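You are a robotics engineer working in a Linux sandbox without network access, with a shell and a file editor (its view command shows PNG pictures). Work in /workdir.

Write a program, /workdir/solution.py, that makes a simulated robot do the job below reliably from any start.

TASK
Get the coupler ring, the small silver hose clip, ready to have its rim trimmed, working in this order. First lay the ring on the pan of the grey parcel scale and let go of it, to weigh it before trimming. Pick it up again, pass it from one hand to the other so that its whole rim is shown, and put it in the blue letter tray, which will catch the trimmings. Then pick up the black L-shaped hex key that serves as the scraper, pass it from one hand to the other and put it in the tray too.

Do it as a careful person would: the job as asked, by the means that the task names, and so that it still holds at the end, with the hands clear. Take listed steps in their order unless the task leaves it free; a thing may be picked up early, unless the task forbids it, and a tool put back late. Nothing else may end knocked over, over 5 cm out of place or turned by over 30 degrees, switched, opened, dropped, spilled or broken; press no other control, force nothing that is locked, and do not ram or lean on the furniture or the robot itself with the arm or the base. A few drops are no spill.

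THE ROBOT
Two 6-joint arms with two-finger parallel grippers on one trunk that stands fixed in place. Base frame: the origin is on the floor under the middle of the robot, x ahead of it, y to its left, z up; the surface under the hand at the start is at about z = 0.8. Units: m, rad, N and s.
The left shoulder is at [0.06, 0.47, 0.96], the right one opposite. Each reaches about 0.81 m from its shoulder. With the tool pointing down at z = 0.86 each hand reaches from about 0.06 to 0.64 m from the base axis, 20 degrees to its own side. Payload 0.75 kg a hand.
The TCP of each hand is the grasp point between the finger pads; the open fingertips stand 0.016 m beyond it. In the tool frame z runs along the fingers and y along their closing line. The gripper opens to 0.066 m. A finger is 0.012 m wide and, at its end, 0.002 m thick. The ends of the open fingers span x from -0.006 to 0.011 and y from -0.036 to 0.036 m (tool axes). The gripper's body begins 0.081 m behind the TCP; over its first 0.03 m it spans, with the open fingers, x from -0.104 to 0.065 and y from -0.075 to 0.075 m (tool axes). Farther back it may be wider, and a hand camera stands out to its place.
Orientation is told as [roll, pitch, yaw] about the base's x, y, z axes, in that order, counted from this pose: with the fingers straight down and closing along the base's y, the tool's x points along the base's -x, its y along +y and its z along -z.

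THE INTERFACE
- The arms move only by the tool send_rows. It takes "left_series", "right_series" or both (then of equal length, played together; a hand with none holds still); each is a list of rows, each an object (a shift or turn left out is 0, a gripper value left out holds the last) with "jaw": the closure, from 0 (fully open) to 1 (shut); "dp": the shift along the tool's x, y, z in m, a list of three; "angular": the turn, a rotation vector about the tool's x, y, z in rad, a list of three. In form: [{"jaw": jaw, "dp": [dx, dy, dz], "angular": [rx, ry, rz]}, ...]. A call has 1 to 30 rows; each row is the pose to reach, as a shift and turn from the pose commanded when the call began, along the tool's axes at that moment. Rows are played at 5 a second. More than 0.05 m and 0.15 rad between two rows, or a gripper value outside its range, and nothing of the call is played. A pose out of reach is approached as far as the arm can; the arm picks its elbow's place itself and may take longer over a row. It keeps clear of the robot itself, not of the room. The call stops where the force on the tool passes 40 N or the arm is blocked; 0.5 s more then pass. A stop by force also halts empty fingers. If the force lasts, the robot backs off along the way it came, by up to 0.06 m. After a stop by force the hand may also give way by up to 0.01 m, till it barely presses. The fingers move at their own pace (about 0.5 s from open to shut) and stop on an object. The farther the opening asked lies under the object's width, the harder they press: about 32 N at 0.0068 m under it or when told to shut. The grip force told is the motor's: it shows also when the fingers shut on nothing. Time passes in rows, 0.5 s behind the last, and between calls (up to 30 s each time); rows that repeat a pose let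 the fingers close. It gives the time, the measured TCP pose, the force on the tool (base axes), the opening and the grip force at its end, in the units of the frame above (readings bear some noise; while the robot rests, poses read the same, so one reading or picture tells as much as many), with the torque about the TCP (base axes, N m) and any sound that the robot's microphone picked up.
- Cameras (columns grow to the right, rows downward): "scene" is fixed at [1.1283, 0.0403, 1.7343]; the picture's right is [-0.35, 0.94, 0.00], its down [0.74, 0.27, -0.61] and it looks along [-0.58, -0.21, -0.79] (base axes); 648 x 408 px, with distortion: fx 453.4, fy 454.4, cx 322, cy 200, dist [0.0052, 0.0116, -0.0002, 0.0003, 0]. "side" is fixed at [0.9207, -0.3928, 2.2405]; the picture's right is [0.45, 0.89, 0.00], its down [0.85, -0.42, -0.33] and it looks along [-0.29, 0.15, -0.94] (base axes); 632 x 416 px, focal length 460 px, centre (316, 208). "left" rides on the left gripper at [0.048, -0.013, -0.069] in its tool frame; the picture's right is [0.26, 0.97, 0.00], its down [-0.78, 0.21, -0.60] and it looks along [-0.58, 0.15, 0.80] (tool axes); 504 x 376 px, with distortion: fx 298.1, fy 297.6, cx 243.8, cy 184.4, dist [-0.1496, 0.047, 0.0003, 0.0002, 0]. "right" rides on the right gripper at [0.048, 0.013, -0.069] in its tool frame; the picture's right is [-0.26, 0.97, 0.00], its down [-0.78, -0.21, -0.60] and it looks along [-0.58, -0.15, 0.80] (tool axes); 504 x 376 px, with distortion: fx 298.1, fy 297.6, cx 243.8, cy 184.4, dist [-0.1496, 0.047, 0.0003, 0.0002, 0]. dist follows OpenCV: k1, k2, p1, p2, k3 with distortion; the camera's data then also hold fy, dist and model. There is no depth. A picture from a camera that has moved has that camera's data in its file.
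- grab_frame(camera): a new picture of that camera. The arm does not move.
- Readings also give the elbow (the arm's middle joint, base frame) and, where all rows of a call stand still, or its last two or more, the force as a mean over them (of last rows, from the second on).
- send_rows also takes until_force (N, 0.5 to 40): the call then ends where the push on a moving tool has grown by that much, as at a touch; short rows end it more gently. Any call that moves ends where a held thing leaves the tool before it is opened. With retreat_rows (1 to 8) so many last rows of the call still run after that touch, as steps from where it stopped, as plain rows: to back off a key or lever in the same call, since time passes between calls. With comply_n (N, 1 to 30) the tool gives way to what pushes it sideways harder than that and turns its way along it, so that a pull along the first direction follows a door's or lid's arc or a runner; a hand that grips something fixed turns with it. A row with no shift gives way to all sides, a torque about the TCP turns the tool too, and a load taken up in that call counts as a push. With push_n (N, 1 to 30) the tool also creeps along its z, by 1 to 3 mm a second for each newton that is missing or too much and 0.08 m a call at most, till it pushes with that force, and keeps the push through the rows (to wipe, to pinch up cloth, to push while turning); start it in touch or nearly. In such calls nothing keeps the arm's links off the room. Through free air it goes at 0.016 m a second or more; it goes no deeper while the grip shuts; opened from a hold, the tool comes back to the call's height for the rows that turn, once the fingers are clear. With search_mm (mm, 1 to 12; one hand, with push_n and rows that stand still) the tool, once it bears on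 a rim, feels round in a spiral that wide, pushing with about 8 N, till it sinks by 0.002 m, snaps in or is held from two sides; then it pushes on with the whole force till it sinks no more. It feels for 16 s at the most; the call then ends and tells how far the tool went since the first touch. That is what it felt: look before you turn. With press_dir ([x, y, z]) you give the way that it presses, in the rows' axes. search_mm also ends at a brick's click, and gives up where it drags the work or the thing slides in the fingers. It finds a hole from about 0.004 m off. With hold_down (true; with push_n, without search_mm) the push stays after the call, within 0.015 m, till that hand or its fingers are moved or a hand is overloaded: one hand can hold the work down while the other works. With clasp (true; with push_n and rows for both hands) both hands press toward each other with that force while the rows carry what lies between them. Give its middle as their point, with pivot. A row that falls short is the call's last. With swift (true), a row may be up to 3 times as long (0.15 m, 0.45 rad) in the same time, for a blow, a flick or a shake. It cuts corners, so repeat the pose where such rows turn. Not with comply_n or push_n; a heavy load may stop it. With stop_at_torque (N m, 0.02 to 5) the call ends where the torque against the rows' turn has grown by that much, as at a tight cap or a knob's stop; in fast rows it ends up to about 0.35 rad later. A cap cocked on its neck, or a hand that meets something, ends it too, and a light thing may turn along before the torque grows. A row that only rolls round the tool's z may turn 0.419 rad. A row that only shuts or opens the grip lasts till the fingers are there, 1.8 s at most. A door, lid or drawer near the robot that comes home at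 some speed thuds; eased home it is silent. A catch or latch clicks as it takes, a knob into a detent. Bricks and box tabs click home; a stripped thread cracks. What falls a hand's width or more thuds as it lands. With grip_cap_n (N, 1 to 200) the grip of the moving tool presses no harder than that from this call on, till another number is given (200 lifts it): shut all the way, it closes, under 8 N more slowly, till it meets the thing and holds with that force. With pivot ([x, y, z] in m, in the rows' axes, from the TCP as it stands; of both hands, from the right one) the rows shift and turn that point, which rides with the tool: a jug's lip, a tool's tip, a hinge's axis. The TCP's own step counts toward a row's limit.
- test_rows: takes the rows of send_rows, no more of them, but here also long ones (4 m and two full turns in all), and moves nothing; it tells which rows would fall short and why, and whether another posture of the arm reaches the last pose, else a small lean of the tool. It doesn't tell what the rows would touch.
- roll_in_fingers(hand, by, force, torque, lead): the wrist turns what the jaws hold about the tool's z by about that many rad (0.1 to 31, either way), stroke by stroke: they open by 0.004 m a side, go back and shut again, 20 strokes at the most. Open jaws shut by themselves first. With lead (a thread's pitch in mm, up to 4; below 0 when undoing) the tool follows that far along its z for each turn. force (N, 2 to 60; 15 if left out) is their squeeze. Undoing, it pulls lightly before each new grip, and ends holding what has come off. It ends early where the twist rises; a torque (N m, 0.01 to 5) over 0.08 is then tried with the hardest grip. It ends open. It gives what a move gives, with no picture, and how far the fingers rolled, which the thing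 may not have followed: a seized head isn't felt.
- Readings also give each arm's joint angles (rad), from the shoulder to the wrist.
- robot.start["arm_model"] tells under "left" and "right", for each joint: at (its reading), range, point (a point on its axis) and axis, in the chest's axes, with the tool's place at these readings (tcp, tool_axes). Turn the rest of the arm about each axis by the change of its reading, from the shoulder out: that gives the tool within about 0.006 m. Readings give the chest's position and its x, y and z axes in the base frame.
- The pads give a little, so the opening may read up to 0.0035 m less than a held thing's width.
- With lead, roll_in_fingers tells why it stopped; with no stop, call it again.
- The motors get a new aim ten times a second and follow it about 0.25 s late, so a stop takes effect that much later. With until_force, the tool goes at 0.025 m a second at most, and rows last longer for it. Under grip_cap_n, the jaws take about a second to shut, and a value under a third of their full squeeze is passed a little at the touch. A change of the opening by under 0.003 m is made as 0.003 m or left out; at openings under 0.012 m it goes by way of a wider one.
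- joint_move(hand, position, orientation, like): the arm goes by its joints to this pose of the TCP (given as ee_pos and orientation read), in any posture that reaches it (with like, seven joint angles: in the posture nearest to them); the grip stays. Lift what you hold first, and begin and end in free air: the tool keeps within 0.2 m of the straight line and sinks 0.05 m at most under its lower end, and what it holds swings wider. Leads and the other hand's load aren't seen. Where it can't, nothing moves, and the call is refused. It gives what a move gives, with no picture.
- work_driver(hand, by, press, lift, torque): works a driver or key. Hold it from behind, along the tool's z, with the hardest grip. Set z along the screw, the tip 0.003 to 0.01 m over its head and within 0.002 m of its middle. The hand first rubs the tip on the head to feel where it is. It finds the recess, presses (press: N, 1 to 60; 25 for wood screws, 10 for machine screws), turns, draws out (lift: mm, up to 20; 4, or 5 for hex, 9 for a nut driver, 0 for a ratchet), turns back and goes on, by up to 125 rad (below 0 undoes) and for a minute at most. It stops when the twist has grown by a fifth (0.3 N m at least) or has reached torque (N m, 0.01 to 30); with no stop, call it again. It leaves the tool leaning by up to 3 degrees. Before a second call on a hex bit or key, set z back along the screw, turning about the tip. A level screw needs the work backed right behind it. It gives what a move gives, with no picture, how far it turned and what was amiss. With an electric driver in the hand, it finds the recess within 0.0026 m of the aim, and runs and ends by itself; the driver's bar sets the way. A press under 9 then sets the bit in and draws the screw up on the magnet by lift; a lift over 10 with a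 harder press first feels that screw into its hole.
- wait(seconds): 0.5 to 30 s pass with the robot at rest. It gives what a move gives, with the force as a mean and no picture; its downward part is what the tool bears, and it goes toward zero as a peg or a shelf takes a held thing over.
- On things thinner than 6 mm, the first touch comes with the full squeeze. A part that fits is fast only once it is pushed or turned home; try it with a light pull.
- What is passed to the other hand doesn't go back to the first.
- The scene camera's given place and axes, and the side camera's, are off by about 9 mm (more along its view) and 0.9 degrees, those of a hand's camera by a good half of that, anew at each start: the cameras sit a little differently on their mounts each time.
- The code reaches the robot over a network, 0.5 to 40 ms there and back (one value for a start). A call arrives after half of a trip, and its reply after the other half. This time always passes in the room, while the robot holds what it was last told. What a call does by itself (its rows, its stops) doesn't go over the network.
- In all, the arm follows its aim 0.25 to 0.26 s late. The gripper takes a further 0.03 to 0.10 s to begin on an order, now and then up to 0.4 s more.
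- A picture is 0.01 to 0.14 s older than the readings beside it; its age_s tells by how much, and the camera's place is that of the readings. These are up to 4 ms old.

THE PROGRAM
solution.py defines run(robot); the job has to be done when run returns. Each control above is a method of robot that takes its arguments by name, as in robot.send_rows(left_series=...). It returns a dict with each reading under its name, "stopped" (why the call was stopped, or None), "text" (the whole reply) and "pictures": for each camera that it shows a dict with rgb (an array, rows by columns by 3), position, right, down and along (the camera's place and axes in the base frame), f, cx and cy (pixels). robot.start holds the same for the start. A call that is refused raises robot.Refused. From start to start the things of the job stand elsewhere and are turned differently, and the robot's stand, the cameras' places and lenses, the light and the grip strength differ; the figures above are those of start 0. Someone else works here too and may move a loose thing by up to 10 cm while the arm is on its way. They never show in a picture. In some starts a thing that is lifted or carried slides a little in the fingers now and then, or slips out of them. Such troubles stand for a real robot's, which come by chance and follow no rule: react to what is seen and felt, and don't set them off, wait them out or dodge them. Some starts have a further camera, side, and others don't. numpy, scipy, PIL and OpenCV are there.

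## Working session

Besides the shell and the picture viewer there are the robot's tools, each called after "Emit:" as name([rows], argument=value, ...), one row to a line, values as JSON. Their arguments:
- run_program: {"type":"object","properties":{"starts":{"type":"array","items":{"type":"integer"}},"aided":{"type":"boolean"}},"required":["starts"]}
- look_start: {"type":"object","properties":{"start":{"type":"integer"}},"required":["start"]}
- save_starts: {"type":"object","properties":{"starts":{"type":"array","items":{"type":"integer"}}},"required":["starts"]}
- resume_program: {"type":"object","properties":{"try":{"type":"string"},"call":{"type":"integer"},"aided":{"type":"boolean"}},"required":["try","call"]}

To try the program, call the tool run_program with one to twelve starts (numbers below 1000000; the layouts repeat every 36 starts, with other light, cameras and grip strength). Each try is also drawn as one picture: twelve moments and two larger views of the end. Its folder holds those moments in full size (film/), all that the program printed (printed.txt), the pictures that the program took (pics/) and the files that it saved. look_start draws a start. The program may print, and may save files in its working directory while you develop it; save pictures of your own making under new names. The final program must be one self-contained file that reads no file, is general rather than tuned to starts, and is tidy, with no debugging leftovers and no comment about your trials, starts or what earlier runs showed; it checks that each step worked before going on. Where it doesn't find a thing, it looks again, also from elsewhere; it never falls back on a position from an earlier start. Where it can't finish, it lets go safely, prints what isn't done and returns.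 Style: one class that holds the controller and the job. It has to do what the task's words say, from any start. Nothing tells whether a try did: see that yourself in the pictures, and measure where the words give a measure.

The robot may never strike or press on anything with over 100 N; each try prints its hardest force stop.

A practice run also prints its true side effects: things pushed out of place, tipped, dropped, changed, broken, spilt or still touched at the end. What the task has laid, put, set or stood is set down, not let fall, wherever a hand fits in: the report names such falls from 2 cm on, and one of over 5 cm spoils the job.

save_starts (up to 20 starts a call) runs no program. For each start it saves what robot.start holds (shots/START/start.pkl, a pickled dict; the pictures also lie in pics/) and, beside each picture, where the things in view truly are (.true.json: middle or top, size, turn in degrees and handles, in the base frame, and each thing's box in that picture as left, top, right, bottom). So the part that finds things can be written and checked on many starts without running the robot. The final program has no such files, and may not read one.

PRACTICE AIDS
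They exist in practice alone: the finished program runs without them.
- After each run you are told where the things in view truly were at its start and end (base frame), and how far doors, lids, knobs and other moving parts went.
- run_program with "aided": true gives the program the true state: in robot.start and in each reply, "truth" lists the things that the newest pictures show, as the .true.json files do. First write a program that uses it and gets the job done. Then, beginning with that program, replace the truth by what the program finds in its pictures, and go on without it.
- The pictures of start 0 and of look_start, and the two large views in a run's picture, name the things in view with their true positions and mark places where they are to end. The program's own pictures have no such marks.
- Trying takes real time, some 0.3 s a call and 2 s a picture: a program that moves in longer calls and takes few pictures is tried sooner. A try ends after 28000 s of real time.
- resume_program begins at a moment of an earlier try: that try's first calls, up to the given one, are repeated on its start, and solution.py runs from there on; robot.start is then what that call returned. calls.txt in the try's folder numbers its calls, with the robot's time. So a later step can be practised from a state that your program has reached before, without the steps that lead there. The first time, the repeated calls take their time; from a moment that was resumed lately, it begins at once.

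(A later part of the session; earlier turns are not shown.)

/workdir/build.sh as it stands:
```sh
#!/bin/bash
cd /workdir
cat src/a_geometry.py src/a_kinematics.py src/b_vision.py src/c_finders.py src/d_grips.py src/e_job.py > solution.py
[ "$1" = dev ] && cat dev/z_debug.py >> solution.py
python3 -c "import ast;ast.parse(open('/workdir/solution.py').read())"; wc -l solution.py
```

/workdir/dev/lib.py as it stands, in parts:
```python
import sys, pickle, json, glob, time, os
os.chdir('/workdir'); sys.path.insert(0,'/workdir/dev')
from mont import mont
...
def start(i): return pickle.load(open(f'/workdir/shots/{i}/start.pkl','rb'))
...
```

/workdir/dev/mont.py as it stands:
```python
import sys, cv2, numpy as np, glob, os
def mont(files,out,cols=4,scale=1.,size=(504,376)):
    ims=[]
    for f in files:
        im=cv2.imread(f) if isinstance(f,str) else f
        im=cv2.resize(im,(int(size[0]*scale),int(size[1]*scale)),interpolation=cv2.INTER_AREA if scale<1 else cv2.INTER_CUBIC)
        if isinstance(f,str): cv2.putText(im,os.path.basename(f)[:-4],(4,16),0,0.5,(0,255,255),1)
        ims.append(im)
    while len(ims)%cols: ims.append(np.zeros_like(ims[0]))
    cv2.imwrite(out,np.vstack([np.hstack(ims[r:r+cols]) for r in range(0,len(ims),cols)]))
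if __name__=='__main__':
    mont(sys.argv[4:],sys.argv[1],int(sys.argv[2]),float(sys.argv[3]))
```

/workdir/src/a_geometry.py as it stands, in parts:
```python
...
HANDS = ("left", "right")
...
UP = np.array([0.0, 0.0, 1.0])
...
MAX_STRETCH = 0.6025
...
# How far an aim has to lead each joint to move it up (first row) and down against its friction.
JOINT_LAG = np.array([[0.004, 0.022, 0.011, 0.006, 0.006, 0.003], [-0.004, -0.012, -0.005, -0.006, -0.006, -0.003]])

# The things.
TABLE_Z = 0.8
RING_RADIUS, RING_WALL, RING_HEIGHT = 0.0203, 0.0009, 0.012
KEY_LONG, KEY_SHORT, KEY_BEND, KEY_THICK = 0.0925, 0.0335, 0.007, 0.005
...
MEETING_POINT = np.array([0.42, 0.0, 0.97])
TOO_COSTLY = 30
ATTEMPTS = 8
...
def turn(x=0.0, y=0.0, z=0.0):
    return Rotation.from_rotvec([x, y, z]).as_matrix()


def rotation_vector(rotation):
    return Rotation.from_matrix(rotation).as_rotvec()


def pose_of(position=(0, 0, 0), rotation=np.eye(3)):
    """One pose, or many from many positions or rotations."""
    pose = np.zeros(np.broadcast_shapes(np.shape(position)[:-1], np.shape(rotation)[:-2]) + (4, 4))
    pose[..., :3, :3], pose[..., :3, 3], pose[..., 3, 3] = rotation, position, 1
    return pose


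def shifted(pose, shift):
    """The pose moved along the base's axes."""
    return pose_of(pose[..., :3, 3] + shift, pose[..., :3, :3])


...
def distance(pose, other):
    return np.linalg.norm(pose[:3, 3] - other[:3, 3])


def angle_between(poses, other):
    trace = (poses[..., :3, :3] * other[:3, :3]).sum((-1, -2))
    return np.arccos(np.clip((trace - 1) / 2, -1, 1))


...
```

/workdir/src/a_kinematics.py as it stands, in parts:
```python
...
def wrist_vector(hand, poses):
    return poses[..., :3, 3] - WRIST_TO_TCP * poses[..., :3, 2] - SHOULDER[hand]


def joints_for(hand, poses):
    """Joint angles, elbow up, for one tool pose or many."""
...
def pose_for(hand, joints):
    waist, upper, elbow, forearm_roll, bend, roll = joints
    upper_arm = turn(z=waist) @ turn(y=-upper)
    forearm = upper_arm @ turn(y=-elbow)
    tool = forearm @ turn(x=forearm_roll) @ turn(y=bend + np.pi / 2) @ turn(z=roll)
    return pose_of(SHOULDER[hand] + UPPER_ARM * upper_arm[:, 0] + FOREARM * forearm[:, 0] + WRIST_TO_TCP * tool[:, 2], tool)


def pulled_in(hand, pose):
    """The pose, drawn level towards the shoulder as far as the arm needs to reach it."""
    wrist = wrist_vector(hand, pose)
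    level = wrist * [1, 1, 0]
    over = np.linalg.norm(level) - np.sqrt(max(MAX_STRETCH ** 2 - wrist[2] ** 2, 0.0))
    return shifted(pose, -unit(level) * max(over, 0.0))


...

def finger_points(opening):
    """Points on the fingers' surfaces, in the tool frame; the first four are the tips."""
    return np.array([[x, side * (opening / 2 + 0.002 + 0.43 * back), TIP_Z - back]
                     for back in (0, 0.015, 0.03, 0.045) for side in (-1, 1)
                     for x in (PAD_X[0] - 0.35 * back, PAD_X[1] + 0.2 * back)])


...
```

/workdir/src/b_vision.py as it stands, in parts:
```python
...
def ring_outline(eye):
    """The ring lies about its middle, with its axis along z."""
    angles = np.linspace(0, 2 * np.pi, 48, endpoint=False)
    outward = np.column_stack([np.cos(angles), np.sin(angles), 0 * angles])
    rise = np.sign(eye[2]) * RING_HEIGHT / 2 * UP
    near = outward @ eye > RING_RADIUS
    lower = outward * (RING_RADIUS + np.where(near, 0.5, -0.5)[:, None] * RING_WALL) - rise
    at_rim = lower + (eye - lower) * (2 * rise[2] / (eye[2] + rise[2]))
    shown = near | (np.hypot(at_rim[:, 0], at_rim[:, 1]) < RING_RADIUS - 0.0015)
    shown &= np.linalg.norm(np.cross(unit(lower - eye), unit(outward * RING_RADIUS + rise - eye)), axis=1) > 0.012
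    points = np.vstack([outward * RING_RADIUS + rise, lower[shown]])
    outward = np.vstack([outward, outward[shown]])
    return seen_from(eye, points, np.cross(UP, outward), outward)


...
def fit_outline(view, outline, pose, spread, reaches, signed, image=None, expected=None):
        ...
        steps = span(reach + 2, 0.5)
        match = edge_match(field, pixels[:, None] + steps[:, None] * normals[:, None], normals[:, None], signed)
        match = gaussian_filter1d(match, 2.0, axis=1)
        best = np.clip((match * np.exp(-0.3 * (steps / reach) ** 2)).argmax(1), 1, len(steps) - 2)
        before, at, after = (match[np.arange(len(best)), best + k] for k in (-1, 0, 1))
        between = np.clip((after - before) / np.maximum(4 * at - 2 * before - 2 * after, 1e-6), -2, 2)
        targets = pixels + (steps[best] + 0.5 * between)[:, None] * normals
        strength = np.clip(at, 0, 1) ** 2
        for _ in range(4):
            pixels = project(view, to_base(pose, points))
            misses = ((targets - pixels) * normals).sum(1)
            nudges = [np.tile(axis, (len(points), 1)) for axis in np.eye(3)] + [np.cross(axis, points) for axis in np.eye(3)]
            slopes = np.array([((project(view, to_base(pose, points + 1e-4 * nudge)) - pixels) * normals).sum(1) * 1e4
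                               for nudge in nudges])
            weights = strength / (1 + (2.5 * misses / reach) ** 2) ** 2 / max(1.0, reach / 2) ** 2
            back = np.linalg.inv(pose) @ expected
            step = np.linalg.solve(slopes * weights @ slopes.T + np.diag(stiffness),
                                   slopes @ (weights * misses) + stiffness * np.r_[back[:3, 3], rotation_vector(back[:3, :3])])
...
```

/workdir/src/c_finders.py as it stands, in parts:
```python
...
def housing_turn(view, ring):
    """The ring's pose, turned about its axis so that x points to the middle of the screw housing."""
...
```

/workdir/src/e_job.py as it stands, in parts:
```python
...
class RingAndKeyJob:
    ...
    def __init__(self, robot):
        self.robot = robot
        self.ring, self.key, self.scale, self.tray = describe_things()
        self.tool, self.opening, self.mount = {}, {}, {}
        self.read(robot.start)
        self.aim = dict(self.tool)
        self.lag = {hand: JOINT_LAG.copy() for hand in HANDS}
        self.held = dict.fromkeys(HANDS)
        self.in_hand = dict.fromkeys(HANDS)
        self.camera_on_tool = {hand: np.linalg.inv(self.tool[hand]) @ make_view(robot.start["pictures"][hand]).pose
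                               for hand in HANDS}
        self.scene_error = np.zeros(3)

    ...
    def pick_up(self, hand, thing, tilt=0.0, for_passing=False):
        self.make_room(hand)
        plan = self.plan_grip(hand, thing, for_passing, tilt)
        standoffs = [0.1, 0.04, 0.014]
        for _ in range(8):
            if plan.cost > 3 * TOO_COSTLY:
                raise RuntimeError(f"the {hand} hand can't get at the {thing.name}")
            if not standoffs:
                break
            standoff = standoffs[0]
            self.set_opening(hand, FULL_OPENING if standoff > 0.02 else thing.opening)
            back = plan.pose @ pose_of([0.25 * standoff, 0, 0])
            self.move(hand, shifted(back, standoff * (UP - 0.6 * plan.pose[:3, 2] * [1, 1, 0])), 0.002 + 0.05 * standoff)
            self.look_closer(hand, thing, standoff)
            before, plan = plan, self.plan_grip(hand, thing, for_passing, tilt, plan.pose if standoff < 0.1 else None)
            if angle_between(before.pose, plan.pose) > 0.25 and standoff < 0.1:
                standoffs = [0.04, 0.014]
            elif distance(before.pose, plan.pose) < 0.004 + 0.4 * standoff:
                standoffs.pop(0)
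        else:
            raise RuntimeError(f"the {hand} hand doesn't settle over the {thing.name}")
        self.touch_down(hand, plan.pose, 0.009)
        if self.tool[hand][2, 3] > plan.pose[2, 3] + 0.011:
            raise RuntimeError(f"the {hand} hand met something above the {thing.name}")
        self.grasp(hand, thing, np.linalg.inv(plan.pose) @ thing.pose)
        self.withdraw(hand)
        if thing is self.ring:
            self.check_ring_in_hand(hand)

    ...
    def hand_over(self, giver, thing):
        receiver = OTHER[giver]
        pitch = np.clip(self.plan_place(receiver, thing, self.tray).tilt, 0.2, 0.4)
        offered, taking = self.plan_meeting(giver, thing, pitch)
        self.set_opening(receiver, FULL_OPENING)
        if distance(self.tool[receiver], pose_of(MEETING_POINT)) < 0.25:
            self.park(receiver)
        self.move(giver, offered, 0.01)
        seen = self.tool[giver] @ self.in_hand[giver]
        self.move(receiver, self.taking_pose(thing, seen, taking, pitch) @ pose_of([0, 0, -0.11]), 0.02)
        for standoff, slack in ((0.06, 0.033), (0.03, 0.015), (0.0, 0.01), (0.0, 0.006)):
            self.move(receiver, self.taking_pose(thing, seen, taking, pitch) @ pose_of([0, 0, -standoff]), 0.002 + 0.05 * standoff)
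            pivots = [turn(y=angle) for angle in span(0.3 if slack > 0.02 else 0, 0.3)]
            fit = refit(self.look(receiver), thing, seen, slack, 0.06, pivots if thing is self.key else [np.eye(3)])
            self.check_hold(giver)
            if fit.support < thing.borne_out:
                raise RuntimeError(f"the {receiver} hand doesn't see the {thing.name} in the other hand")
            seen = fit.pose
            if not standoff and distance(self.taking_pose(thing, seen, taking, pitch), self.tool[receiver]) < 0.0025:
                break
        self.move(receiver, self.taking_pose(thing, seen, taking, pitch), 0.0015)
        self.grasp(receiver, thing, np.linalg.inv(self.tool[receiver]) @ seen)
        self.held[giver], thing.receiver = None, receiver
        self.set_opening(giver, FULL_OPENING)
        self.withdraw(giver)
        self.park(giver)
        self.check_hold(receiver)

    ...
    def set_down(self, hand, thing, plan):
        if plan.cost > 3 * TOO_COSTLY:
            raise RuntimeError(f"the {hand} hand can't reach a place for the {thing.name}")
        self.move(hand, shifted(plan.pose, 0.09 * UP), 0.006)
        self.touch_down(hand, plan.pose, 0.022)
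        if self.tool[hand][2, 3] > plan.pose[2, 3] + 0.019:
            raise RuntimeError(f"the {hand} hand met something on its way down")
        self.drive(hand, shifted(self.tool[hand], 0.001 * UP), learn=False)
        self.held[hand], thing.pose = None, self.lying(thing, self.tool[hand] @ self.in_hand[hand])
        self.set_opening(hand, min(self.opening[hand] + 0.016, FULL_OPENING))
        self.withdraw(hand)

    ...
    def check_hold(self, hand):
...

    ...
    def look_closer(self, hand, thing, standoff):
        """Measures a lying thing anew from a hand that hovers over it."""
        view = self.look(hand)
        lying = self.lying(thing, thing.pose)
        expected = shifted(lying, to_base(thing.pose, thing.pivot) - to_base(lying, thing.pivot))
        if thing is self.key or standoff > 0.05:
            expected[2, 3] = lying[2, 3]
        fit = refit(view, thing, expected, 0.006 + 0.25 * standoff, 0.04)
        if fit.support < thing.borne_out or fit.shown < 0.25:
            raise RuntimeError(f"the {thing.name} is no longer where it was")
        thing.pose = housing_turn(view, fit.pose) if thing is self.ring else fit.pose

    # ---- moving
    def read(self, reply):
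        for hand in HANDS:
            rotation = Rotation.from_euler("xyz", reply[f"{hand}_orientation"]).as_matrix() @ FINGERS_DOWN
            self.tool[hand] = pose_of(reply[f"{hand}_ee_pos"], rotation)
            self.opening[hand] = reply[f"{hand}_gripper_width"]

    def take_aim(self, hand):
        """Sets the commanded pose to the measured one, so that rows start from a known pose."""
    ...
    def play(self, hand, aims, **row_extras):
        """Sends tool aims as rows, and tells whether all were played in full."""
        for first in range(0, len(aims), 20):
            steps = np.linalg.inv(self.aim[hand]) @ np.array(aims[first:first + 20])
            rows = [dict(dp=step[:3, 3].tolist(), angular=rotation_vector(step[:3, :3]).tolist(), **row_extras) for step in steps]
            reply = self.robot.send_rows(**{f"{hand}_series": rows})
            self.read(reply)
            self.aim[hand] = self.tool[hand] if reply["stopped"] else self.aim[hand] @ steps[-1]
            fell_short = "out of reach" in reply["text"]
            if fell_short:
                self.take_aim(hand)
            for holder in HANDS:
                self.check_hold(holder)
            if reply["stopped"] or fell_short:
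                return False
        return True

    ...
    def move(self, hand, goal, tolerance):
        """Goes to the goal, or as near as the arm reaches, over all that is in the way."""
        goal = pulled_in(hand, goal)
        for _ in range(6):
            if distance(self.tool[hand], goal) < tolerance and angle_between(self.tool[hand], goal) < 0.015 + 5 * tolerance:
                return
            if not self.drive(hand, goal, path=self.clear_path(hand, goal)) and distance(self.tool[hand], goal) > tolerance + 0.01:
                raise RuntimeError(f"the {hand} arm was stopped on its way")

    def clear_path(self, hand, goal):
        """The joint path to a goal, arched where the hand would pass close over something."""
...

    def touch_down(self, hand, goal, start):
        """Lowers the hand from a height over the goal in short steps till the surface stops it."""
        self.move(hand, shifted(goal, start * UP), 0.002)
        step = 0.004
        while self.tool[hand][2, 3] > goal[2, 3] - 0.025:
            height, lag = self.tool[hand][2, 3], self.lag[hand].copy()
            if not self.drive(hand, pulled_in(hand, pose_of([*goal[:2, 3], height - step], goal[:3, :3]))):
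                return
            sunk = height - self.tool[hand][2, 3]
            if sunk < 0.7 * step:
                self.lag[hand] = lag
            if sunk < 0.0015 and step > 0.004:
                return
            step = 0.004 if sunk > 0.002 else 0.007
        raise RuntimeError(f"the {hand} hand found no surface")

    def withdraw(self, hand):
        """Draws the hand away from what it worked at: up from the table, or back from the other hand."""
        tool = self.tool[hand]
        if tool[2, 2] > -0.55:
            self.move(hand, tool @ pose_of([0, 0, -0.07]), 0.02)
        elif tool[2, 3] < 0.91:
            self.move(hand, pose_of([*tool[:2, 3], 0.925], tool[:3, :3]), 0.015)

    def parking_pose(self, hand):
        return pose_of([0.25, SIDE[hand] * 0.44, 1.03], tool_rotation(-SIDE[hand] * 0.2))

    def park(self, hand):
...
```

```bash
cd /workdir && cat > dev/sub.py <<'E'
def sub(path, old, new, count=1):
    s = open('/workdir/' + path).read()
    assert s.count(old) >= 1, (path, old[:60])
    assert count != 1 or s.count(old) == 1, ('many', old[:60])
    open('/workdir/' + path, 'w').write(s.replace(old, new))
def method(name, new, path='src/e_job.py'):
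    import re
    s = open('/workdir/' + path).read()
    ind = '    ' if new.lstrip('\n').startswith('    ') else ''
    m = re.search(r'^%sdef %s\(.*?(?=^%s(def |# ----)|^def |\Z)' % (ind, name, ind), s, re.S | re.M)
    assert m, name
    body = new.strip('\n') + ('\n\n' if ind else '\n\n\n') if new.strip() else ''
    open('/workdir/' + path, 'w').write(s[:m.start()] + body + s[m.end():])
E
python3 - <<'E'
import sys; sys.path.insert(0,'/workdir/dev')
from sub import *
sub('src/a_geometry.py','RING_RADIUS, RING_WALL, RING_HEIGHT = 0.0203, 0.0009, 0.012','RING_RADIUS, RING_WALL, RING_BAND, RING_HEIGHT = 0.0203, 0.0009, 0.009, 0.012')
sub('src/a_geometry.py','[[0.004, 0.022, 0.011, 0.006, 0.006, 0.003], [-0.004, -0.012, -0.005, -0.006, -0.006, -0.003]]','[[0.004, 0.033, 0.012, 0.007, 0.005, 0.004], [-0.003, 0.0, -0.005, -0.006, -0.008, -0.004]]')
sub('src/b_vision.py','rise = np.sign(eye[2]) * RING_HEIGHT / 2 * UP','rise = np.sign(eye[2]) * RING_BAND / 2 * UP')
E='src/e_job.py'
sub(E,'self.tool, self.opening, self.mount = {}, {}, {}','self.tool, self.opening, self.upward_force, self.mount = {}, {}, {}, {}')
sub(E,'''_gripper_width"]
''','''_gripper_width"]
            self.upward_force[hand] = reply[f"{hand}_wrist_force"][2]
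''')
sub(E,'''            self.aim[hand] = self.tool[hand] if reply["stopped"] else self.aim[hand] @ steps[-1]
            fell_short = "out of reach" in reply["text"]
            if fell_short:
                self.take_aim(hand)
            for holder in HANDS:
                self.check_hold(holder)
            if reply["stopped"] or fell_short:
                return False
''','''            self.aim[hand] = self.aim[hand] @ steps[-1]
            cut_short = reply["stopped"] or "out of reach" in reply["text"]
            if cut_short:
                self.take_aim(hand)
            for holder in HANDS:
                self.check_hold(holder)
            if cut_short:
                return False
''')
method('drive','''
    def drive(self, hand, goal):
        """One move to the goal, with each joint's aim leading it by the lag that it showed last."""
        path, lag = self.clear_path(hand, goal), self.lag[hand]
        rising, moving = path[-1] > path[-12], np.ptp(path, axis=0) > 0.002
        lead = np.where(np.gradient(path, axis=0) > 0, lag[0], lag[1])
        lead[-6:] = np.where(rising, lag[0], lag[1])
        aims = rows_along(self.aim[hand], [pose_for(hand, joints) for joints in
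                                           np.minimum(path + np.where(moving, lead, lag.mean(0)), JOINT_TOPS)])
        played = self.play(hand, aims + aims[-1:])
        if played and np.linalg.norm(wrist_vector(hand, self.tool[hand])) < 0.595:
            joints = joints_for(hand, self.tool[hand])
            went = joints - path[0]
            rose = np.where((np.ptp(path, axis=0) < 0.03) & (np.abs(went) > 0.002), went > 0, rising)
            shown = joints_for(hand, self.aim[hand]) - joints
            lag += 0.7 * (shown - lag) * (moving & [rose, ~rose])
            lag[:] = np.clip(lag, JOINT_LAG - LAG_SPREAD, JOINT_LAG + LAG_SPREAD)
        return played
''')
sub(E,'if not self.drive(hand, goal, path=self.clear_path(hand, goal)) and','if not self.drive(hand, goal) and')
sub(E,'for _ in range(6):\n            if distance(self.tool[hand], goal) < tolerance','for _ in range(4):\n            if distance(self.tool[hand], goal) < tolerance')
sub('src/a_geometry.py','\n\n# The things.','''
LAG_SPREAD = np.array([0.005, 0.025, 0.01, 0.008, 0.008, 0.01])
JOINT_TOPS = np.array([np.inf, np.inf, -0.1, 3.03, 2.19, 3.03])

# The things.''')
sub('src/a_kinematics.py','def finger_points','''def rows_along(start, poses):
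    """Poses for the rows that follow a dense way from the start, slowing down towards its end."""
    rows = [start]
    for pose in poses:
        left = distance(pose, poses[-1]) + 0.3 * angle_between(pose, poses[-1])
        size = max(distance(pose, rows[-1]) / 0.03, angle_between(pose, rows[-1]) / 0.09)
        if size > np.clip(left / 0.08, 0.4, 1) or pose is poses[-1]:
            step, parts = np.linalg.inv(rows[-1]) @ pose, int(size / 1.6) + 1
            rows += [rows[-1] @ pose_of(step[:3, 3] * share, turn(*rotation_vector(step[:3, :3]) * share))
                     for share in np.arange(1, parts + 1) / parts]
    return rows[1:]


def finger_points''')
method('touch_down','''
    def touch_down(self, hand, goal, start):
        """Lowers the hand from a height over the goal till it no longer follows its aim, and eases off."""
        self.move(hand, shifted(goal, start * UP), 0.005)
        joints = joints_for(hand, self.aim[hand])
        joints[1] = joints_for(hand, self.tool[hand])[1] + self.lag[hand][1, 1]
        aim, pressed, free_force = pose_for(hand, joints), 0.0, np.inf
        while True:
            tool = self.tool[hand]
            if tool[2, 3] < goal[2, 3] - 0.025:
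                raise RuntimeError(f"the {hand} hand found no surface")
            gain = 0.6 if pressed < 0.003 else 0.0
            aside = (pulled_in(hand, shifted(goal, (tool - goal)[2, 3] * UP)) - tool)[:3, 3]
            aim = pulled_in(hand, pose_of(aim[:3, 3] + gain * aside - DOWN_STEP * UP,
                                          turn(*gain * rotation_vector(goal[:3, :3] @ tool[:3, :3].T)) @ aim[:3, :3]), 0.6045)
            if not self.play(hand, rows_along(self.aim[hand], [aim])):
                aim = self.aim[hand]
            sunk = tool[2, 3] - self.tool[hand][2, 3]
            if sunk > 0.6 * DOWN_STEP and sunk > pressed / 2:
                pressed, free_force = 0.0, self.upward_force[hand]
                continue
            pressed += DOWN_STEP - sunk
            enough = 0.009 if self.tool[hand][2, 3] < goal[2, 3] + 0.008 else 0.02
            if pressed > enough or (pressed > 0.005 and self.upward_force[hand] > min(free_force + 7, 22)):
                break
        self.play(hand, [shifted(self.aim[hand], (pressed + 0.002) * UP)])
''')
sub('src/a_geometry.py','TOO_COSTLY = 30','DOWN_STEP = 0.004\nTOO_COSTLY = 30')
sub('src/a_kinematics.py','def pulled_in(hand, pose):','def pulled_in(hand, pose, stretch=MAX_STRETCH):')
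sub('src/a_kinematics.py','max(MAX_STRETCH ** 2 - wrist','max(stretch ** 2 - wrist')
sub(E,'''        self.drive(hand, shifted(self.tool[hand], 0.001 * UP), learn=False)
''','')
sub(E,'''[1, 1, 0])), 0.002 + 0.05 * standoff)''','''[1, 1, 0])), 0.005 + 0.05 * standoff)''')
sub(E,'self.touch_down(hand, plan.pose, 0.009)','self.touch_down(hand, plan.pose, 0.012)')
sub(E,'0.09 * UP), 0.006)','0.09 * UP), 0.012)')
sub(E,'''[0, 0, -standoff]), 0.002 + 0.05 * standoff)''','''[0, 0, -standoff]), 0.003 + 0.05 * standoff)''')
sub(E,'self.tool[receiver]) < 0.0025:','self.tool[receiver]) < 0.003:')
sub(E,'taking, pitch), 0.0015)','taking, pitch), 0.002)')
sub(E,'''        thing.pose = housing_turn(view, fit.pose) if thing is self.ring else fit.pose
''','''        thing.pose = housing_turn(view, fit.pose) if thing is self.ring and standoff > 0.02 else fit.pose
''')
E
./build.sh dev
```

```text
1322 solution.py
```

Emit:
run_program(starts=[6,0,1,9], aided=true)

```text
start 6: the program ran to its end; ended at 256 s after 161 calls; force stops 0; side effects: none; picture: runs/007_start6/film.png
truly, at the start (base frame, m): hose clip middle [0.343, 0.272, 0.806], turned 44.0 degrees; parcel scale pan top [0.343, 0.003, 0.818], turned -90.0 degrees; rack letter tray top [0.723, 0.151, 0.804], turned -47.0 degrees; hex key middle [0.37, 0.161, 0.802], turned 78.0 degrees; parcel scale tare button middle [0.239, -0.052, 0.819], slid to -0.0 (shut 0.0, open 0.002); parcel scale middle [0.325, 0.003, 0.809], turned -90.0 degrees
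truly, at the end (base frame, m): hose clip middle [0.608, 0.128, 0.809], turned -124.0 degrees; parcel scale pan top [0.343, 0.003, 0.818], turned -90.0 degrees; rack letter tray top [0.724, 0.152, 0.804], turned -47.0 degrees; hex key middle [0.643, 0.132, 0.813], turned 8.0 degrees; parcel scale tare button middle [0.239, -0.052, 0.819], slid to -0.0 (shut 0.0, open 0.002)
truly, parts that move: parcel scale tare button slides from 0 (shut) to 2 (open) mm: -0 at the start, -0 to -0 on the way, -0 at the end; main switch turns from 0 (shut) to 90 (open) degrees: 90 at the start, 90 to 90 on the way, 90 at the end; direction switch turns from 0 (shut) to 90 (open) degrees: 0 at the start, 0 to 0 on the way, 0 at the end; station start button slides from 0 (shut) to 4 (open) mm: -0 at the start, -0 to -0 on the way, -0 at the end; station stop button slides from 0 (shut) to 4 (open) mm: -0 at the start, -0 to -0 on the way, -0 at the end; station emergency stop slides from 0 (shut) to 7 (open) mm: 0 at the start, 0 to 0 on the way, 0 at the end
] grasp w 0.0405 in hand [ 3.5  0.  10.6]
  [68] refit ring sup 0.72 shown 0.76 moved [ 0.2 -0.2  0.1] rot [-1. -3. -0.] hturn -5
    in hand [ 3.3  0.2 10.5]
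[68] t110 hand_over right ring
  [74] refit ring sup 0.66 shown 1.00 moved [-10.4  -5.4 -11.7] rot [1. 3. 0.] hturn -160
  [76] refit ring sup 0.68 shown 1.00 moved [ 0.5 -2.6  1.9] rot [2. 1. 0.] hturn 15
  [78] refit ring sup 0.69 shown 1.00 moved [ 0.9 -0.8  1.3] rot [1. 0. 0.] hturn 10
  [80] grasp w 0.0398 in hand [2.9 0.  9.9]
[84] t141 put left ring tray
  set_down cost 5.4 tilt 24 at [0.6   0.131 0.823]
  [97] touched, off goal mm [ 0.4 -0.5 -2. ] tilt 24
[100] t162 find ring left
  [103] sight ring q 0.17 sup 0.54 shown 1.00 at [0.613 0.134 0.801] off [12.  5. -9.]
Done: passing the ring and putting it in the tray
[103] t165 find key
  [105] sight key q 0.78 sup 0.91 shown 1.00 at [0.387 0.174 0.799] off [14. 17. -4.]
[105] t168 survey left tray
    box now [0.722 0.141]
[105] t168 pick_up right key
  [109] refit key sup 0.77 shown 1.00 moved [ -4.3 -16.7  -9.7] rot [ 0.  0. -0.] hturn -0
  [111] refit key sup 0.84 shown 1.00 moved [-0.8 -8.5 -5.7] rot [ 1. -1.  3.] hturn 3
  [114] refit key sup 0.87 shown 0.79 moved [ 0.  -0.4 -3.6] rot [ 0.  0. -1.] hturn -1
  [120] touched, off goal mm [-0.1  0.2 -1.3] tilt 20
  [121] grasp w 0.0042 in hand [19.4 -0.   9.8]
[122] t192 hand_over right key
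  [129] refit key sup 0.83 shown 1.00 moved [-12.8  -6.8 -18.5] rot [ 1. -1.  4.] hturn 4
  [131] refit key sup 0.82 shown 0.89 moved [ 1.1 -1.1  2.9] rot [ 3. -1.  1.] hturn 1
  [133] refit key sup 0.84 shown 0.90 moved [ 1.9 -0.1  1.2] rot [ 3.  1. -0.] hturn -0
  [135] refit key sup 0.84 shown 0.92 moved [ 1.  -0.  -0.5] rot [ 1.  1. -0.] hturn -0
  [136] grasp w 0.0047 in hand [54.5 -0.6 -2.7]
[140] t225 put left key tray
  set_down cost 15.7 tilt 28 at [0.649 0.143 0.83 ]
  [153] touched, off goal mm [-0.8  0.4 -4.1] tilt 28
[155] t243 find key left
  [158] sight key q 0.61 sup 0.80 shown 1.00 at [0.651 0.142 0.804] off [-1.  7. -2.]
Done: passing the key and putting it in the tray
[158] t247 find ring
  [159] sight ring q 0.16 sup 0.52 shown 1.00 at [0.609 0.135 0.802] off [-5.  1.  1.]
[159] t247 find key
  [160] sight key q 0.60 sup 0.79 shown 1.00 at [0.651 0.142 0.804] off [ 0. -0. -0.]
Done: checking the tray
calls 161 cpu 45 lag {'left': [[0.0, 21.0, 19.0, -1.0, 7.0, 1.0], [-3.0, 2.0, -3.0, -11.0, -5.0, -3.0]], 'right': [[2.0, 26.0, 20.0, 10.0, 2.0, 1.0], [-5.0, 7.0, -4.0, -2.0, -4.0, -4.0]]}

start 0: the program ran to its end; ended at 327 s after 164 calls; force stops 0; side effects: none; picture: runs/007_start0/film.png
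truly, at the start (base frame, m): hose clip middle [0.337, 0.019, 0.806], turned -90.0 degrees; parcel scale pan top [0.353, -0.27, 0.818], turned -90.0 degrees; rack letter tray top [0.751, -0.181, 0.804], turned 48.0 degrees; hex key middle [0.303, -0.105, 0.802], turned -147.0 degrees; parcel scale tare button middle [0.249, -0.325, 0.819], slid to -0.0 (shut 0.0, open 0.002); parcel scale middle [0.335, -0.27, 0.809], turned -90.0 degrees
truly, at the end (base frame, m): hose clip middle [0.397, 0.01, 0.806], turned -112.0 degrees; parcel scale pan top [0.353, -0.27, 0.818], turned -90.0 degrees; rack letter tray top [0.751, -0.181, 0.804], turned 48.0 degrees; hex key middle [0.303, -0.105, 0.802], turned -147.0 degrees; parcel scale tare button middle [0.249, -0.325, 0.819], slid to -0.0 (shut 0.0, open 0.002); parcel scale middle [0.335, -0.27, 0.809], turned -90.0 degrees
truly, parts that move: parcel scale tare button slides from 0 (shut) to 2 (open) mm: -0 at the start, -0 to -0 on the way, -0 at the end
2.  -0.3  1.5] rot [1. 2. 0.] hturn -135
    (move took 4 calls, left 1.9 mm of 3.0)
  [86] refit ring sup 0.27 shown 1.00 moved [ 1.4  2.4 -0.8] rot [-1.  1. -0.] hturn 135
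Trouble in passing the ring and putting it in the tray: the right hand doesn't see the ring in the other hand
[86] t151 recover 
[88] t154 hand_over left ring
  [95] refit ring sup 0.32 shown 1.00 moved [ 12.4 -19.7  20.6] rot [-1. -1. -0.] hturn -120
Trouble in passing the ring and putting it in the tray: the right hand doesn't see the ring in the other hand
[95] t170 recover 
[97] t175 hand_over left ring
  [104] refit ring sup 0.34 shown 1.00 moved [ 17.9 -19.9  19.6] rot [-1. -0. -0.] hturn -130
Trouble in passing the ring and putting it in the tray: the right hand doesn't see the ring in the other hand
[104] t191 recover 
[106] t195 hand_over left ring
  [113] refit ring sup 0.34 shown 1.00 moved [ 17.5 -19.5  20. ] rot [-1.  0.  0.] hturn -130
Trouble in passing the ring and putting it in the tray: the right hand doesn't see the ring in the other hand
[113] t211 recover 
[115] t216 hand_over left ring
  [122] refit ring sup 0.32 shown 1.00 moved [ 16.5  21.7 -11.3] rot [-1.  1.  0.] hturn 120
Trouble in passing the ring and putting it in the tray: the right hand doesn't see the ring in the other hand
[122] t232 recover 
[124] t236 hand_over left ring
  [131] refit ring sup 0.32 shown 1.00 moved [17.5 20.7 -9.8] rot [-1.  2.  1.] hturn 121
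Trouble in passing the ring and putting it in the tray: the right hand doesn't see the ring in the other hand
[131] t252 recover 
[133] t257 hand_over left ring
  [140] refit ring sup 0.33 shown 1.00 moved [ 17.8 -19.7  19.7] rot [-1. -0.  0.] hturn -130
Trouble in passing the ring and putting it in the tray: the right hand doesn't see the ring in the other hand
[140] t273 recover 
[142] t277 hand_over left ring
  [149] refit ring sup 0.34 shown 1.00 moved [ 17.2  21.  -10.1] rot [-0.  2.  0.] hturn 120
Trouble in passing the ring and putting it in the tray: the right hand doesn't see the ring in the other hand
[149] t293 set_aside left ring left
  set_down cost 6.4 tilt 28 at [0.396 0.028 0.828]
  [161] touched, off goal mm [ 0.3 -0.7  4.7] tilt 28
Not done: passing the ring and putting it in the tray; passing the key and putting it in the tray; checking the tray
calls 164 cpu 49 lag {'left': [[-0.0, 24.0, 12.0, 0.0, 2.0, -1.0], [-2.0, 9.0, -2.0, 0.0, -7.0, 4.0]], 'right': [[4.0, 20.0, 16.0, 11.0, 2.0, 3.0], [1.0, 4.0, -2.0, -3.0, -3.0, 5.0]]}

start 1: the program ran to its end; ended at 294 s after 171 calls; force stops 0; side effects: none; picture: runs/007_start1/film.png
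truly, at the start (base frame, m): hose clip middle [0.221, 0.081, 0.806], turned 101.0 degrees; parcel scale pan top [0.343, -0.118, 0.818], turned -90.0 degrees; rack letter tray top [0.612, -0.061, 0.804], turned 13.0 degrees; hex key middle [0.352, 0.107, 0.802], turned -96.0 degrees; parcel scale tare button middle [0.239, -0.173, 0.819], slid to -0.0 (shut 0.0, open 0.002); parcel scale middle [0.325, -0.118, 0.809], turned -90.0 degrees; letter tray middle [0.612, -0.061, 0.832], turned 13.0 degrees
truly, at the end (base frame, m): hose clip middle [0.611, -0.163, 0.809], turned 55.0 degrees; parcel scale pan top [0.343, -0.118, 0.818], turned -90.0 degrees; rack letter tray top [0.621, -0.064, 0.804], turned 14.0 degrees; hex key middle [0.589, -0.126, 0.806], turned 87.0 degrees; parcel scale tare button middle [0.239, -0.173, 0.819], slid to -0.0 (shut 0.0, open 0.002); parcel scale middle [0.325, -0.118, 0.809], turned -90.0 degrees
truly, parts that move: parcel scale tare button slides from 0 (shut) to 2 (open) mm: -0 at the start, -0 to -0 on the way, -0 at the end; station emergency stop slides from 0 (shut) to 7 (open) mm: 0 at the start, 0 to 0 on the way, 0 at the end
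nd [ 4.7 -2.6 10.6]
[83] t151 put right ring tray
  set_down cost 1.2 tilt 12 at [ 0.603 -0.158  0.822]
  [95] touched, off goal mm [ 1.   0.5 -2.9] tilt 12
[97] t170 find ring right
  [99] sight ring q 0.40 sup 0.65 shown 1.00 at [ 0.613 -0.178  0.805] off [  8. -17.  -5.]
Done: passing the ring and putting it in the tray
[99] t172 find key
  [102] sight key q 0.89 sup 0.90 shown 1.00 at [0.335 0.085 0.806] off [17. -3.  3.]
[102] t179 survey right tray
    box now [ 0.619 -0.068]
[102] t179 pick_up left key
  [104] refit key sup 0.89 shown 1.00 moved [4.3 5.1 7. ] rot [ 0. -0. -0.] hturn -0
  [106] refit key sup 0.19 shown 1.00 moved [ 2.9  0.6 -3.1] rot [-0.  0.  0.] hturn 0
Trouble in passing the key and putting it in the tray: the key is no longer where it was
[106] t187 recover 
[107] t189 find key
  [109] sight key q 0.52 sup 0.90 shown 0.58 at [0.258 0.019 0.805] off [-81. -72.  -5.]
  [115] sight key q 0.85 sup 0.89 shown 1.00 at [0.265 0.031 0.803] off [12. -3.  0.]
[115] t210 survey right tray
    box now [ 0.619 -0.068]
[115] t210 pick_up left key
  [117] refit key sup 0.90 shown 1.00 moved [2.3 4.  3.3] rot [-1.  0.  0.] hturn 0
  [120] refit key sup 0.91 shown 1.00 moved [1.7 2.8 3.8] rot [-1.  0.  0.] hturn 0
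  [123] refit key sup 0.86 shown 1.00 moved [1.7 0.7 1.6] rot [-0.  1.  0.] hturn 0
  [130] touched, off goal mm [ 0.8 -0.8  0.9] tilt 0
  [131] grasp w 0.0044 in hand [20.5  0.  13.9]
[132] t230 hand_over left key
  [138] refit key sup 0.85 shown 1.00 moved [-38.1   8.6 -22.2] rot [-3. -1. -4.] hturn -4
  [140] refit key sup 0.78 shown 0.87 moved [-0.2  2.9  5. ] rot [-2. -1. -0.] hturn -0
  [142] refit key sup 0.85 shown 0.91 moved [2.5 0.1 0.5] rot [-1.  0. -0.] hturn -0
  [143] grasp w 0.0044 in hand [54.3  1.8 -2.4]
[147] t257 put right key tray
  set_down cost 2.0 tilt 16 at [ 0.569 -0.118  0.822]
  [161] touched, off goal mm [-0.8  1.3 -6.8] tilt 16
[163] t278 find key right
  [166] sight key q 0.78 sup 0.86 shown 1.00 at [ 0.586 -0.132  0.804] off [ 12. -18.  -3.]
Done: passing the key and putting it in the tray
[166] t282 find ring
  [168] sight ring q 0.35 sup 0.57 shown 1.00 at [ 0.619 -0.177  0.809] off [6. 0. 5.]
[168] t286 find key
  [170] sight key q 0.79 sup 0.87 shown 1.00 at [ 0.585 -0.134  0.803] off [-1. -2. -1.]
Done: checking the tray
calls 171 cpu 60 lag {'left': [[2.0, 24.0, 11.0, 3.0, 1.0, 5.0], [-1.0, 7.0, -0.0, -7.0, -1.0, -4.0]], 'right': [[3.0, 18.0, 17.0, 5.0, 6.0, 6.0], [-8.0, 2.0, 2.0, 2.0, -2.0, -6.0]]}

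start 9: the program ran to its end; ended at 418 s after 270 calls; force stops 2, the hardest at 40 N; side effects: none; picture: runs/007_start9/film.png
truly, at the start (base frame, m): hose clip middle [0.39, 0.119, 0.806], turned -152.0 degrees; parcel scale pan top [0.358, -0.17, 0.818], turned -90.0 degrees; rack letter tray top [0.682, -0.113, 0.804], turned -5.0 degrees; hex key middle [0.29, 0.129, 0.802], turned -153.0 degrees; parcel scale middle [0.34, -0.17, 0.809], turned -90.0 degrees; parcel scale tare button middle [0.254, -0.225, 0.819], slid to -0.0 (shut 0.0, open 0.002)
truly, at the end (base frame, m): hose clip middle [0.609, -0.187, 0.809], turned 116.0 degrees; parcel scale pan top [0.358, -0.17, 0.818], turned -90.0 degrees; rack letter tray top [0.679, -0.11, 0.804], turned -5.0 degrees; hex key middle [0.622, -0.234, 0.806], turned 2.0 degrees; parcel scale tare button middle [0.254, -0.225, 0.819], slid to -0.0 (shut 0.0, open 0.002); parcel scale middle [0.34, -0.17, 0.809], turned -90.0 degrees
truly, parts that move: parcel scale tare button slides from 0 (shut) to 2 (open) mm: -0 at the start, -0 to -0 on the way, -0 at the end; station emergency stop slides from 0 (shut) to 7 (open) mm: 0 at the start, 0 to 0 on the way, 0 at the end
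 rot [ 4. -2. -3.] hturn -3
  [171] refit key sup 0.66 shown 0.91 moved [ 2.1 -2.4  0.5] rot [-0.  1.  0.] hturn 0
  [174] refit key sup 0.69 shown 0.92 moved [-1.2  0.  -2.2] rot [ 0. -1.  0.] hturn 0
    (move took 4 calls, left 1.0 mm of 2.0)
Trouble in passing the key and putting it in the tray: the right hand shut to 0.0019 m, so not on the key
[179] t278 recover 
[182] t283 hand_over left key
  [190] refit key sup 0.76 shown 0.78 moved [20.7 13.6  4.3] rot [ 2. 16. -1.] hturn -1
  [192] refit key sup 0.76 shown 0.91 moved [-11.7  -1.3   1.5] rot [ 5. -2. -3.] hturn -3
  [194] refit key sup 0.65 shown 0.93 moved [ 3.3 -2.2 -1.7] rot [-0.  1.  1.] hturn 1
  [196] refit key sup 0.70 shown 0.93 moved [-0.1  0.1 -2. ] rot [-0. -1.  0.] hturn 0
Trouble in passing the key and putting it in the tray: the right hand shut to 0.0019 m, so not on the key
[198] t308 recover 
[201] t313 hand_over left key
  [209] refit key sup 0.71 shown 0.79 moved [19.9 13.5  4.1] rot [ 1. 16. -1.] hturn -1
  [211] refit key sup 0.74 shown 0.93 moved [-12.    0.1  -0. ] rot [ 4. -2. -3.] hturn -3
  [213] refit key sup 0.65 shown 0.91 moved [ 3.3 -3.3  0.8] rot [2. 2. 1.] hturn 1
  [217] refit key sup 0.69 shown 0.93 moved [ 0.5 -0.  -2.4] rot [ 0. -0.  1.] hturn 1
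Trouble in passing the key and putting it in the tray: the right hand shut to 0.0019 m, so not on the key
[220] t341 recover 
[223] t346 hand_over left key
  [231] refit key sup 0.64 shown 0.89 moved [ 19.4 -25.4   2.7] rot [  2. -15.  -2.] hturn -2
  [233] refit key sup 0.68 shown 0.90 moved [ 3.8 -1.2 -3.7] rot [2. 1. 2.] hturn 2
  [235] refit key sup 0.75 shown 0.92 moved [-0.7  0.2 -1.6] rot [1. 1. 1.] hturn 1
  [239] grasp w 0.0048 in hand [56.1 -1.  -2.9]
[243] t380 put right key tray
  set_down cost 5.0 tilt 12 at [ 0.629 -0.221  0.822]
    (move took 4 calls, left 3.3 mm of 5.0)
  [260] touched, off goal mm [0.1 0.1 0.9] tilt 12
[262] t403 find key right
  [265] sight key q 0.61 sup 0.87 shown 1.00 at [ 0.625 -0.214  0.803] off [-4. 16. -3.]
Done: passing the key and putting it in the tray
[265] t406 find ring
  [267] sight ring q 0.32 sup 0.63 shown 1.00 at [ 0.609 -0.171  0.805] off [ 1.  2. -2.]
[267] t410 find key
  [269] sight key q 0.76 sup 0.89 shown 1.00 at [ 0.625 -0.214  0.803] off [0. 0. 0.]
Done: checking the tray
calls 270 cpu 57 lag {'left': [[-1.0, 27.0, 14.0, 3.0, 4.0, -6.0], [-4.0, 5.0, -0.0, -7.0, 0.0, -3.0]], 'right': [[-1.0, 39.0, 17.0, -1.0, 2.0, -0.0], [-8.0, 25.0, 1.0, -9.0, -4.0, -8.0]]}
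```

```bash
cd /workdir && sed -n '12,60p' runs/007_start0/printed.txt | cut -c1-130; echo; sed -n '12,200p' runs/007_start9/printed.txt | grep -v "refit ring\|box now\|survey" | head -70 | cut -c1-150
R=runs/007_start0; ls $R | grep ov_ | tr '\n' ' '
```

```text
[10] t23 find ring
  [12] sight ring q 0.25 sup 0.66 shown 1.00 at [0.335 0.022 0.805] off [-0. 17. -1.]
[12] t31 survey left scale
    box now [ 0.322 -0.288]
[12] t31 pick_up left ring
  [14] refit ring sup 0.70 shown 1.00 moved [12.2  0.6  7.3] rot [-1.  0.  0.] hturn 10
  [17] refit ring sup 0.65 shown 1.00 moved [ -5.8   6.  -11. ] rot [-1. -3.  0.] hturn -5
  [19] refit ring sup 0.62 shown 1.00 moved [ 2.1  0.2 -0.8] rot [-1. -3. -0.] hturn -0
  [26] touched, off goal mm [ 0.2 -0.4  1.8] tilt 30
  [27] grasp w 0.0390 in hand [ 3.5  0.  12.5]
  [29] refit ring sup 0.79 shown 0.74 moved [ 1.4 -0.5 -0.9] rot [2. 0. 0.] hturn -10
    in hand [ 2.7 -0.1 14. ]
[29] t64 put left ring scale
  set_down cost 11.0 tilt 48 at [ 0.293 -0.24   0.841]
    (move took 4 calls, left 7.4 mm of 5.0)
  [40] touched, off goal mm [ 1.1 -1.  -1.5] tilt 48
[42] t81 find ring left
  [45] sight ring q 0.21 sup 0.54 shown 1.00 at [ 0.279 -0.254  0.82 ] off [-18.  -5.  -4.]
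Done: weighing the ring
[46] t89 find ring
  [49] sight ring q 0.42 sup 0.73 shown 1.00 at [ 0.276 -0.241  0.821] off [-3. 13.  1.]
[49] t96 survey right tray
    box now [ 0.748 -0.167]
[49] t96 pick_up left ring
  [53] refit ring sup 0.67 shown 1.00 moved [ 21.7 -14.   -7.3] rot [ 1. -1.  0.] hturn 0
  [55] refit ring sup 0.67 shown 1.00 moved [2.9 1.1 0.7] rot [ 0. -3. -0.] hturn 165
  [57] refit ring sup 0.53 shown 1.00 moved [-2.   1.4  0.3] rot [0. 2. 0.] hturn 30
  [64] touched, off goal mm [-1.9  0.3  3.3] tilt 50
  [65] grasp w 0.0391 in hand [ 3.5 -0.  13.1]
    (move took 4 calls, left 14.0 mm of 15.0)
  [70] refit ring sup 0.61 shown 0.68 moved [-3.4  0.1 -1.4] rot [-2. -0.  0.] hturn -20
    in hand [ 5.4 -3.2 13.2]
[70] t124 hand_over left ring
  [77] refit ring sup 0.59 shown 0.98 moved [ 13.1 -17.1  24.8] rot [1. 4. 1.] hturn -134
  [81] refit ring sup 0.63 shown 1.00 moved [-2.  -0.3  1.5] rot [1. 2. 0.] hturn -135
    (move took 4 calls, left 1.9 mm of 3.0)
  [86] refit ring sup 0.27 shown 1.00 moved [ 1.4  2.4 -0.8] rot [-1.  1. -0.] hturn 135
Trouble in passing the ring and putting it in the tray: the right hand doesn't see the ring in the other hand
[86] t151 recover 
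[88] t154 hand_over left ring
  [95] refit ring sup 0.32 shown 1.00 moved [ 12.4 -19.7  20.6] rot [-1. -1. -0.] hturn -120
Trouble in passing the ring and putting it in the tray: the right hand doesn't see the ring in the other hand
[95] t170 recover 
[97] t175 hand_over left ring
  [104] refit ring sup 0.34 shown 1.00 moved [ 17.9 -19.9  19.6] rot [-1. -0. -0.] hturn -130
Trouble in passing the ring and putting it in the tray: the right hand doesn't see the ring in the other hand
[104] t191 recover 
[106] t195 hand_over left ring
  [113] refit ring sup 0.34 shown 1.00 moved [ 17.5 -19.5  20. ] rot [-1.  0.  0.] hturn -130

[10] t22 find ring
  [12] sight ring q 0.21 sup 0.67 shown 1.00 at [0.39  0.111 0.811] off [-12.   6.   5.]
[12] t33 pick_up left ring
  [26] touched, off goal mm [ 2.1 -0.3 -0.3] tilt 25
  [27] grasp w 0.0406 in hand [ 3.5  0.  12.3]
    in hand [ 3.3 -0.  13.3]
[29] t60 put left ring scale
  set_down cost 2.2 tilt 28 at [ 0.333 -0.152  0.839]
   !! call 33 send_rows stopped in row 3 (left hand): the force on the tool passed its limit at 40 N (the readings are from after the stop); the comma
Trouble in weighing the ring: the left arm was stopped on its way
[34] t67 recover 
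[35] t70 put left ring scale
  set_down cost 2.2 tilt 28 at [ 0.333 -0.152  0.839]
  [53] touched, off goal mm [ 0.9 -0.5  0.7] tilt 28
[55] t90 find ring left
  [58] sight ring q 0.21 sup 0.51 shown 1.00 at [ 0.333 -0.161  0.823] off [-2. -5. -1.]
Done: weighing the ring
[59] t97 find ring
  [62] sight ring q 0.37 sup 0.71 shown 1.00 at [ 0.325 -0.142  0.824] off [-8. 19.  1.]
[62] t104 pick_up left ring
  [78] touched, off goal mm [ 0.1 -2.1  2.3] tilt 30
  [79] grasp w 0.0410 in hand [ 3.5 -0.  12.5]
   !! call 80 send_rows stopped in row 8 (left hand): the force on the tool passed its limit at 40 N (the readings are from after the stop); the comma
    in hand [ 6.2  0.2 11.7]
[83] t132 hand_over left ring
    (move took 4 calls, left 3.1 mm of 2.0)
  [101] grasp w 0.0406 in hand [6.5 1.  9.7]
[105] t170 put right ring tray
  set_down cost 2.7 tilt 12 at [ 0.62  -0.184  0.822]
  [117] touched, off goal mm [1.2 1.7 4. ] tilt 12
[119] t189 find ring right
  [122] sight ring q 0.30 sup 0.63 shown 1.00 at [ 0.608 -0.173  0.807] off [-10.  12.  -3.]
Done: passing the ring and putting it in the tray
[122] t192 find key
  [125] sight key q 0.69 sup 0.86 shown 1.00 at [0.279 0.126 0.801] off [-14.  -1.  -2.]
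[125] t199 pick_up left key
  [127] refit key sup 0.80 shown 1.00 moved [ 4.7  5.8 -3.3] rot [ 0.  0. -1.] hturn -1
  [129] refit key sup 0.73 shown 1.00 moved [6.5 4.8 5.6] rot [ 0. -0.  0.] hturn 0
  [132] refit key sup 0.74 shown 1.00 moved [-1.4 -0.2  3.6] rot [ 1. -0. -0.] hturn -0
  [140] touched, off goal mm [-0.9 -0.4 -3.8] tilt 0
  [141] grasp w 0.0045 in hand [20.5  0.  14.2]
[142] t221 hand_over left key
  [148] refit key sup 0.78 shown 0.79 moved [20.9 14.1  3.6] rot [ 2. 16. -1.] hturn -1
  [150] refit key sup 0.76 shown 0.90 moved [-11.3  -0.1   0.4] rot [ 4. -2. -3.] hturn -3
  [152] refit key sup 0.68 shown 0.95 moved [ 2.7 -1.5 -4. ] rot [-0.  1.  1.] hturn 1
  [154] refit key sup 0.70 shown 0.91 moved [-0.6 -0.1 -0.2] rot [ 0. -0. -0.] hturn -0
Trouble in passing the key and putting it in the tray: the right hand shut to 0.0016 m, so not on the key
[156] t244 recover 
[159] t249 hand_over left key
  [167] refit key sup 0.78 shown 0.78 moved [20.8 13.1  4.7] rot [ 2. 16. -1.] hturn -1
  [169] refit key sup 0.75 shown 0.93 moved [-11.2  -0.3   0.9] rot [ 4. -2. -3.] hturn -3
  [171] refit key sup 0.66 shown 0.91 moved [ 2.1 -2.4  0.5] rot [-0.  1.  0.] hturn 0
  [174] refit key sup 0.69 shown 0.92 moved [-1.2  0.  -2.2] rot [ 0. -1.  0.] hturn 0
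    (move took 4 calls, left 1.0 mm of 2.0)
Trouble in passing the key and putting it in the tray: the right hand shut to 0.0019 m, so not on the key
[179] t278 recover 
[182] t283 hand_over left key
  [190] refit key sup 0.76 shown 0.78 moved [20.7 13.6  4.3] rot [ 2. 16. -1.] hturn -1
  [192] refit key sup 0.76 shown 0.91 moved [-11.7  -1.3   1.5] rot [ 5. -2. -3.] hturn -3
  [194] refit key sup 0.65 shown 0.93 moved [ 3.3 -2.2 -1.7] rot [-0.  1.  1.] hturn 1
  [196] refit key sup 0.70 shown 0.93 moved [-0.1  0.1 -2. ] rot [-0. -1.  0.] hturn 0
Trouble in passing the key and putting it in the tray: the right hand shut to 0.0019 m, so not on the key
[198] t308 recover 
[201] t313 hand_over left key
  [209] refit key sup 0.71 shown 0.79 moved [19.9 13.5  4.1] rot [ 1. 16. -1.] hturn -1
  [211] refit key sup 0.74 shown 0.93 moved [-12.    0.1  -0. ] rot [ 4. -2. -3.] hturn -3
  [213] refit key sup 0.65 shown 0.91 moved [ 3.3 -3.3  0.8] rot [2. 2. 1.] hturn 1
  [217] refit key sup 0.69 shown 0.93 moved [ 0.5 -0.  -2.4] rot [ 0. -0.  1.] hturn 1
Trouble in passing the key and putting it in the tray: the right hand shut to 0.0019 m, so not on the key
[220] t341 recover 
ov_004.jpg ov_007.jpg ov_010.jpg ov_012.jpg ov_014.jpg ov_017.jpg ov_019.jpg ov_029.jpg ov_045.jpg ov_049.jpg ov_053.jpg ov_055.jpg ov_057.jpg ov_070.jpg ov_077.jpg ov_081.jpg ov_086.jpg ov_095.jpg ov_104.jpg ov_113.jpg ov_122.jpg ov_131.jpg ov_140.jpg ov_149.jpg 
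```

```bash
cd /workdir && R=runs/007_start0; S=runs/007_start9; python3 dev/mont.py v/a.png 4 0.8 $R/ov_045.jpg $R/ov_057.jpg $R/ov_070.jpg $R/ov_077.jpg $R/ov_081.jpg $R/ov_086.jpg $R/ov_095.jpg $R/ov_122.jpg $S/ov_148.jpg $S/ov_150.jpg $S/ov_152.jpg $S/ov_154.jpg $S/ov_231.jpg $S/ov_233.jpg $S/ov_235.jpg runs/007_start6/ov_158.jpg
```

```text
(no output)
```

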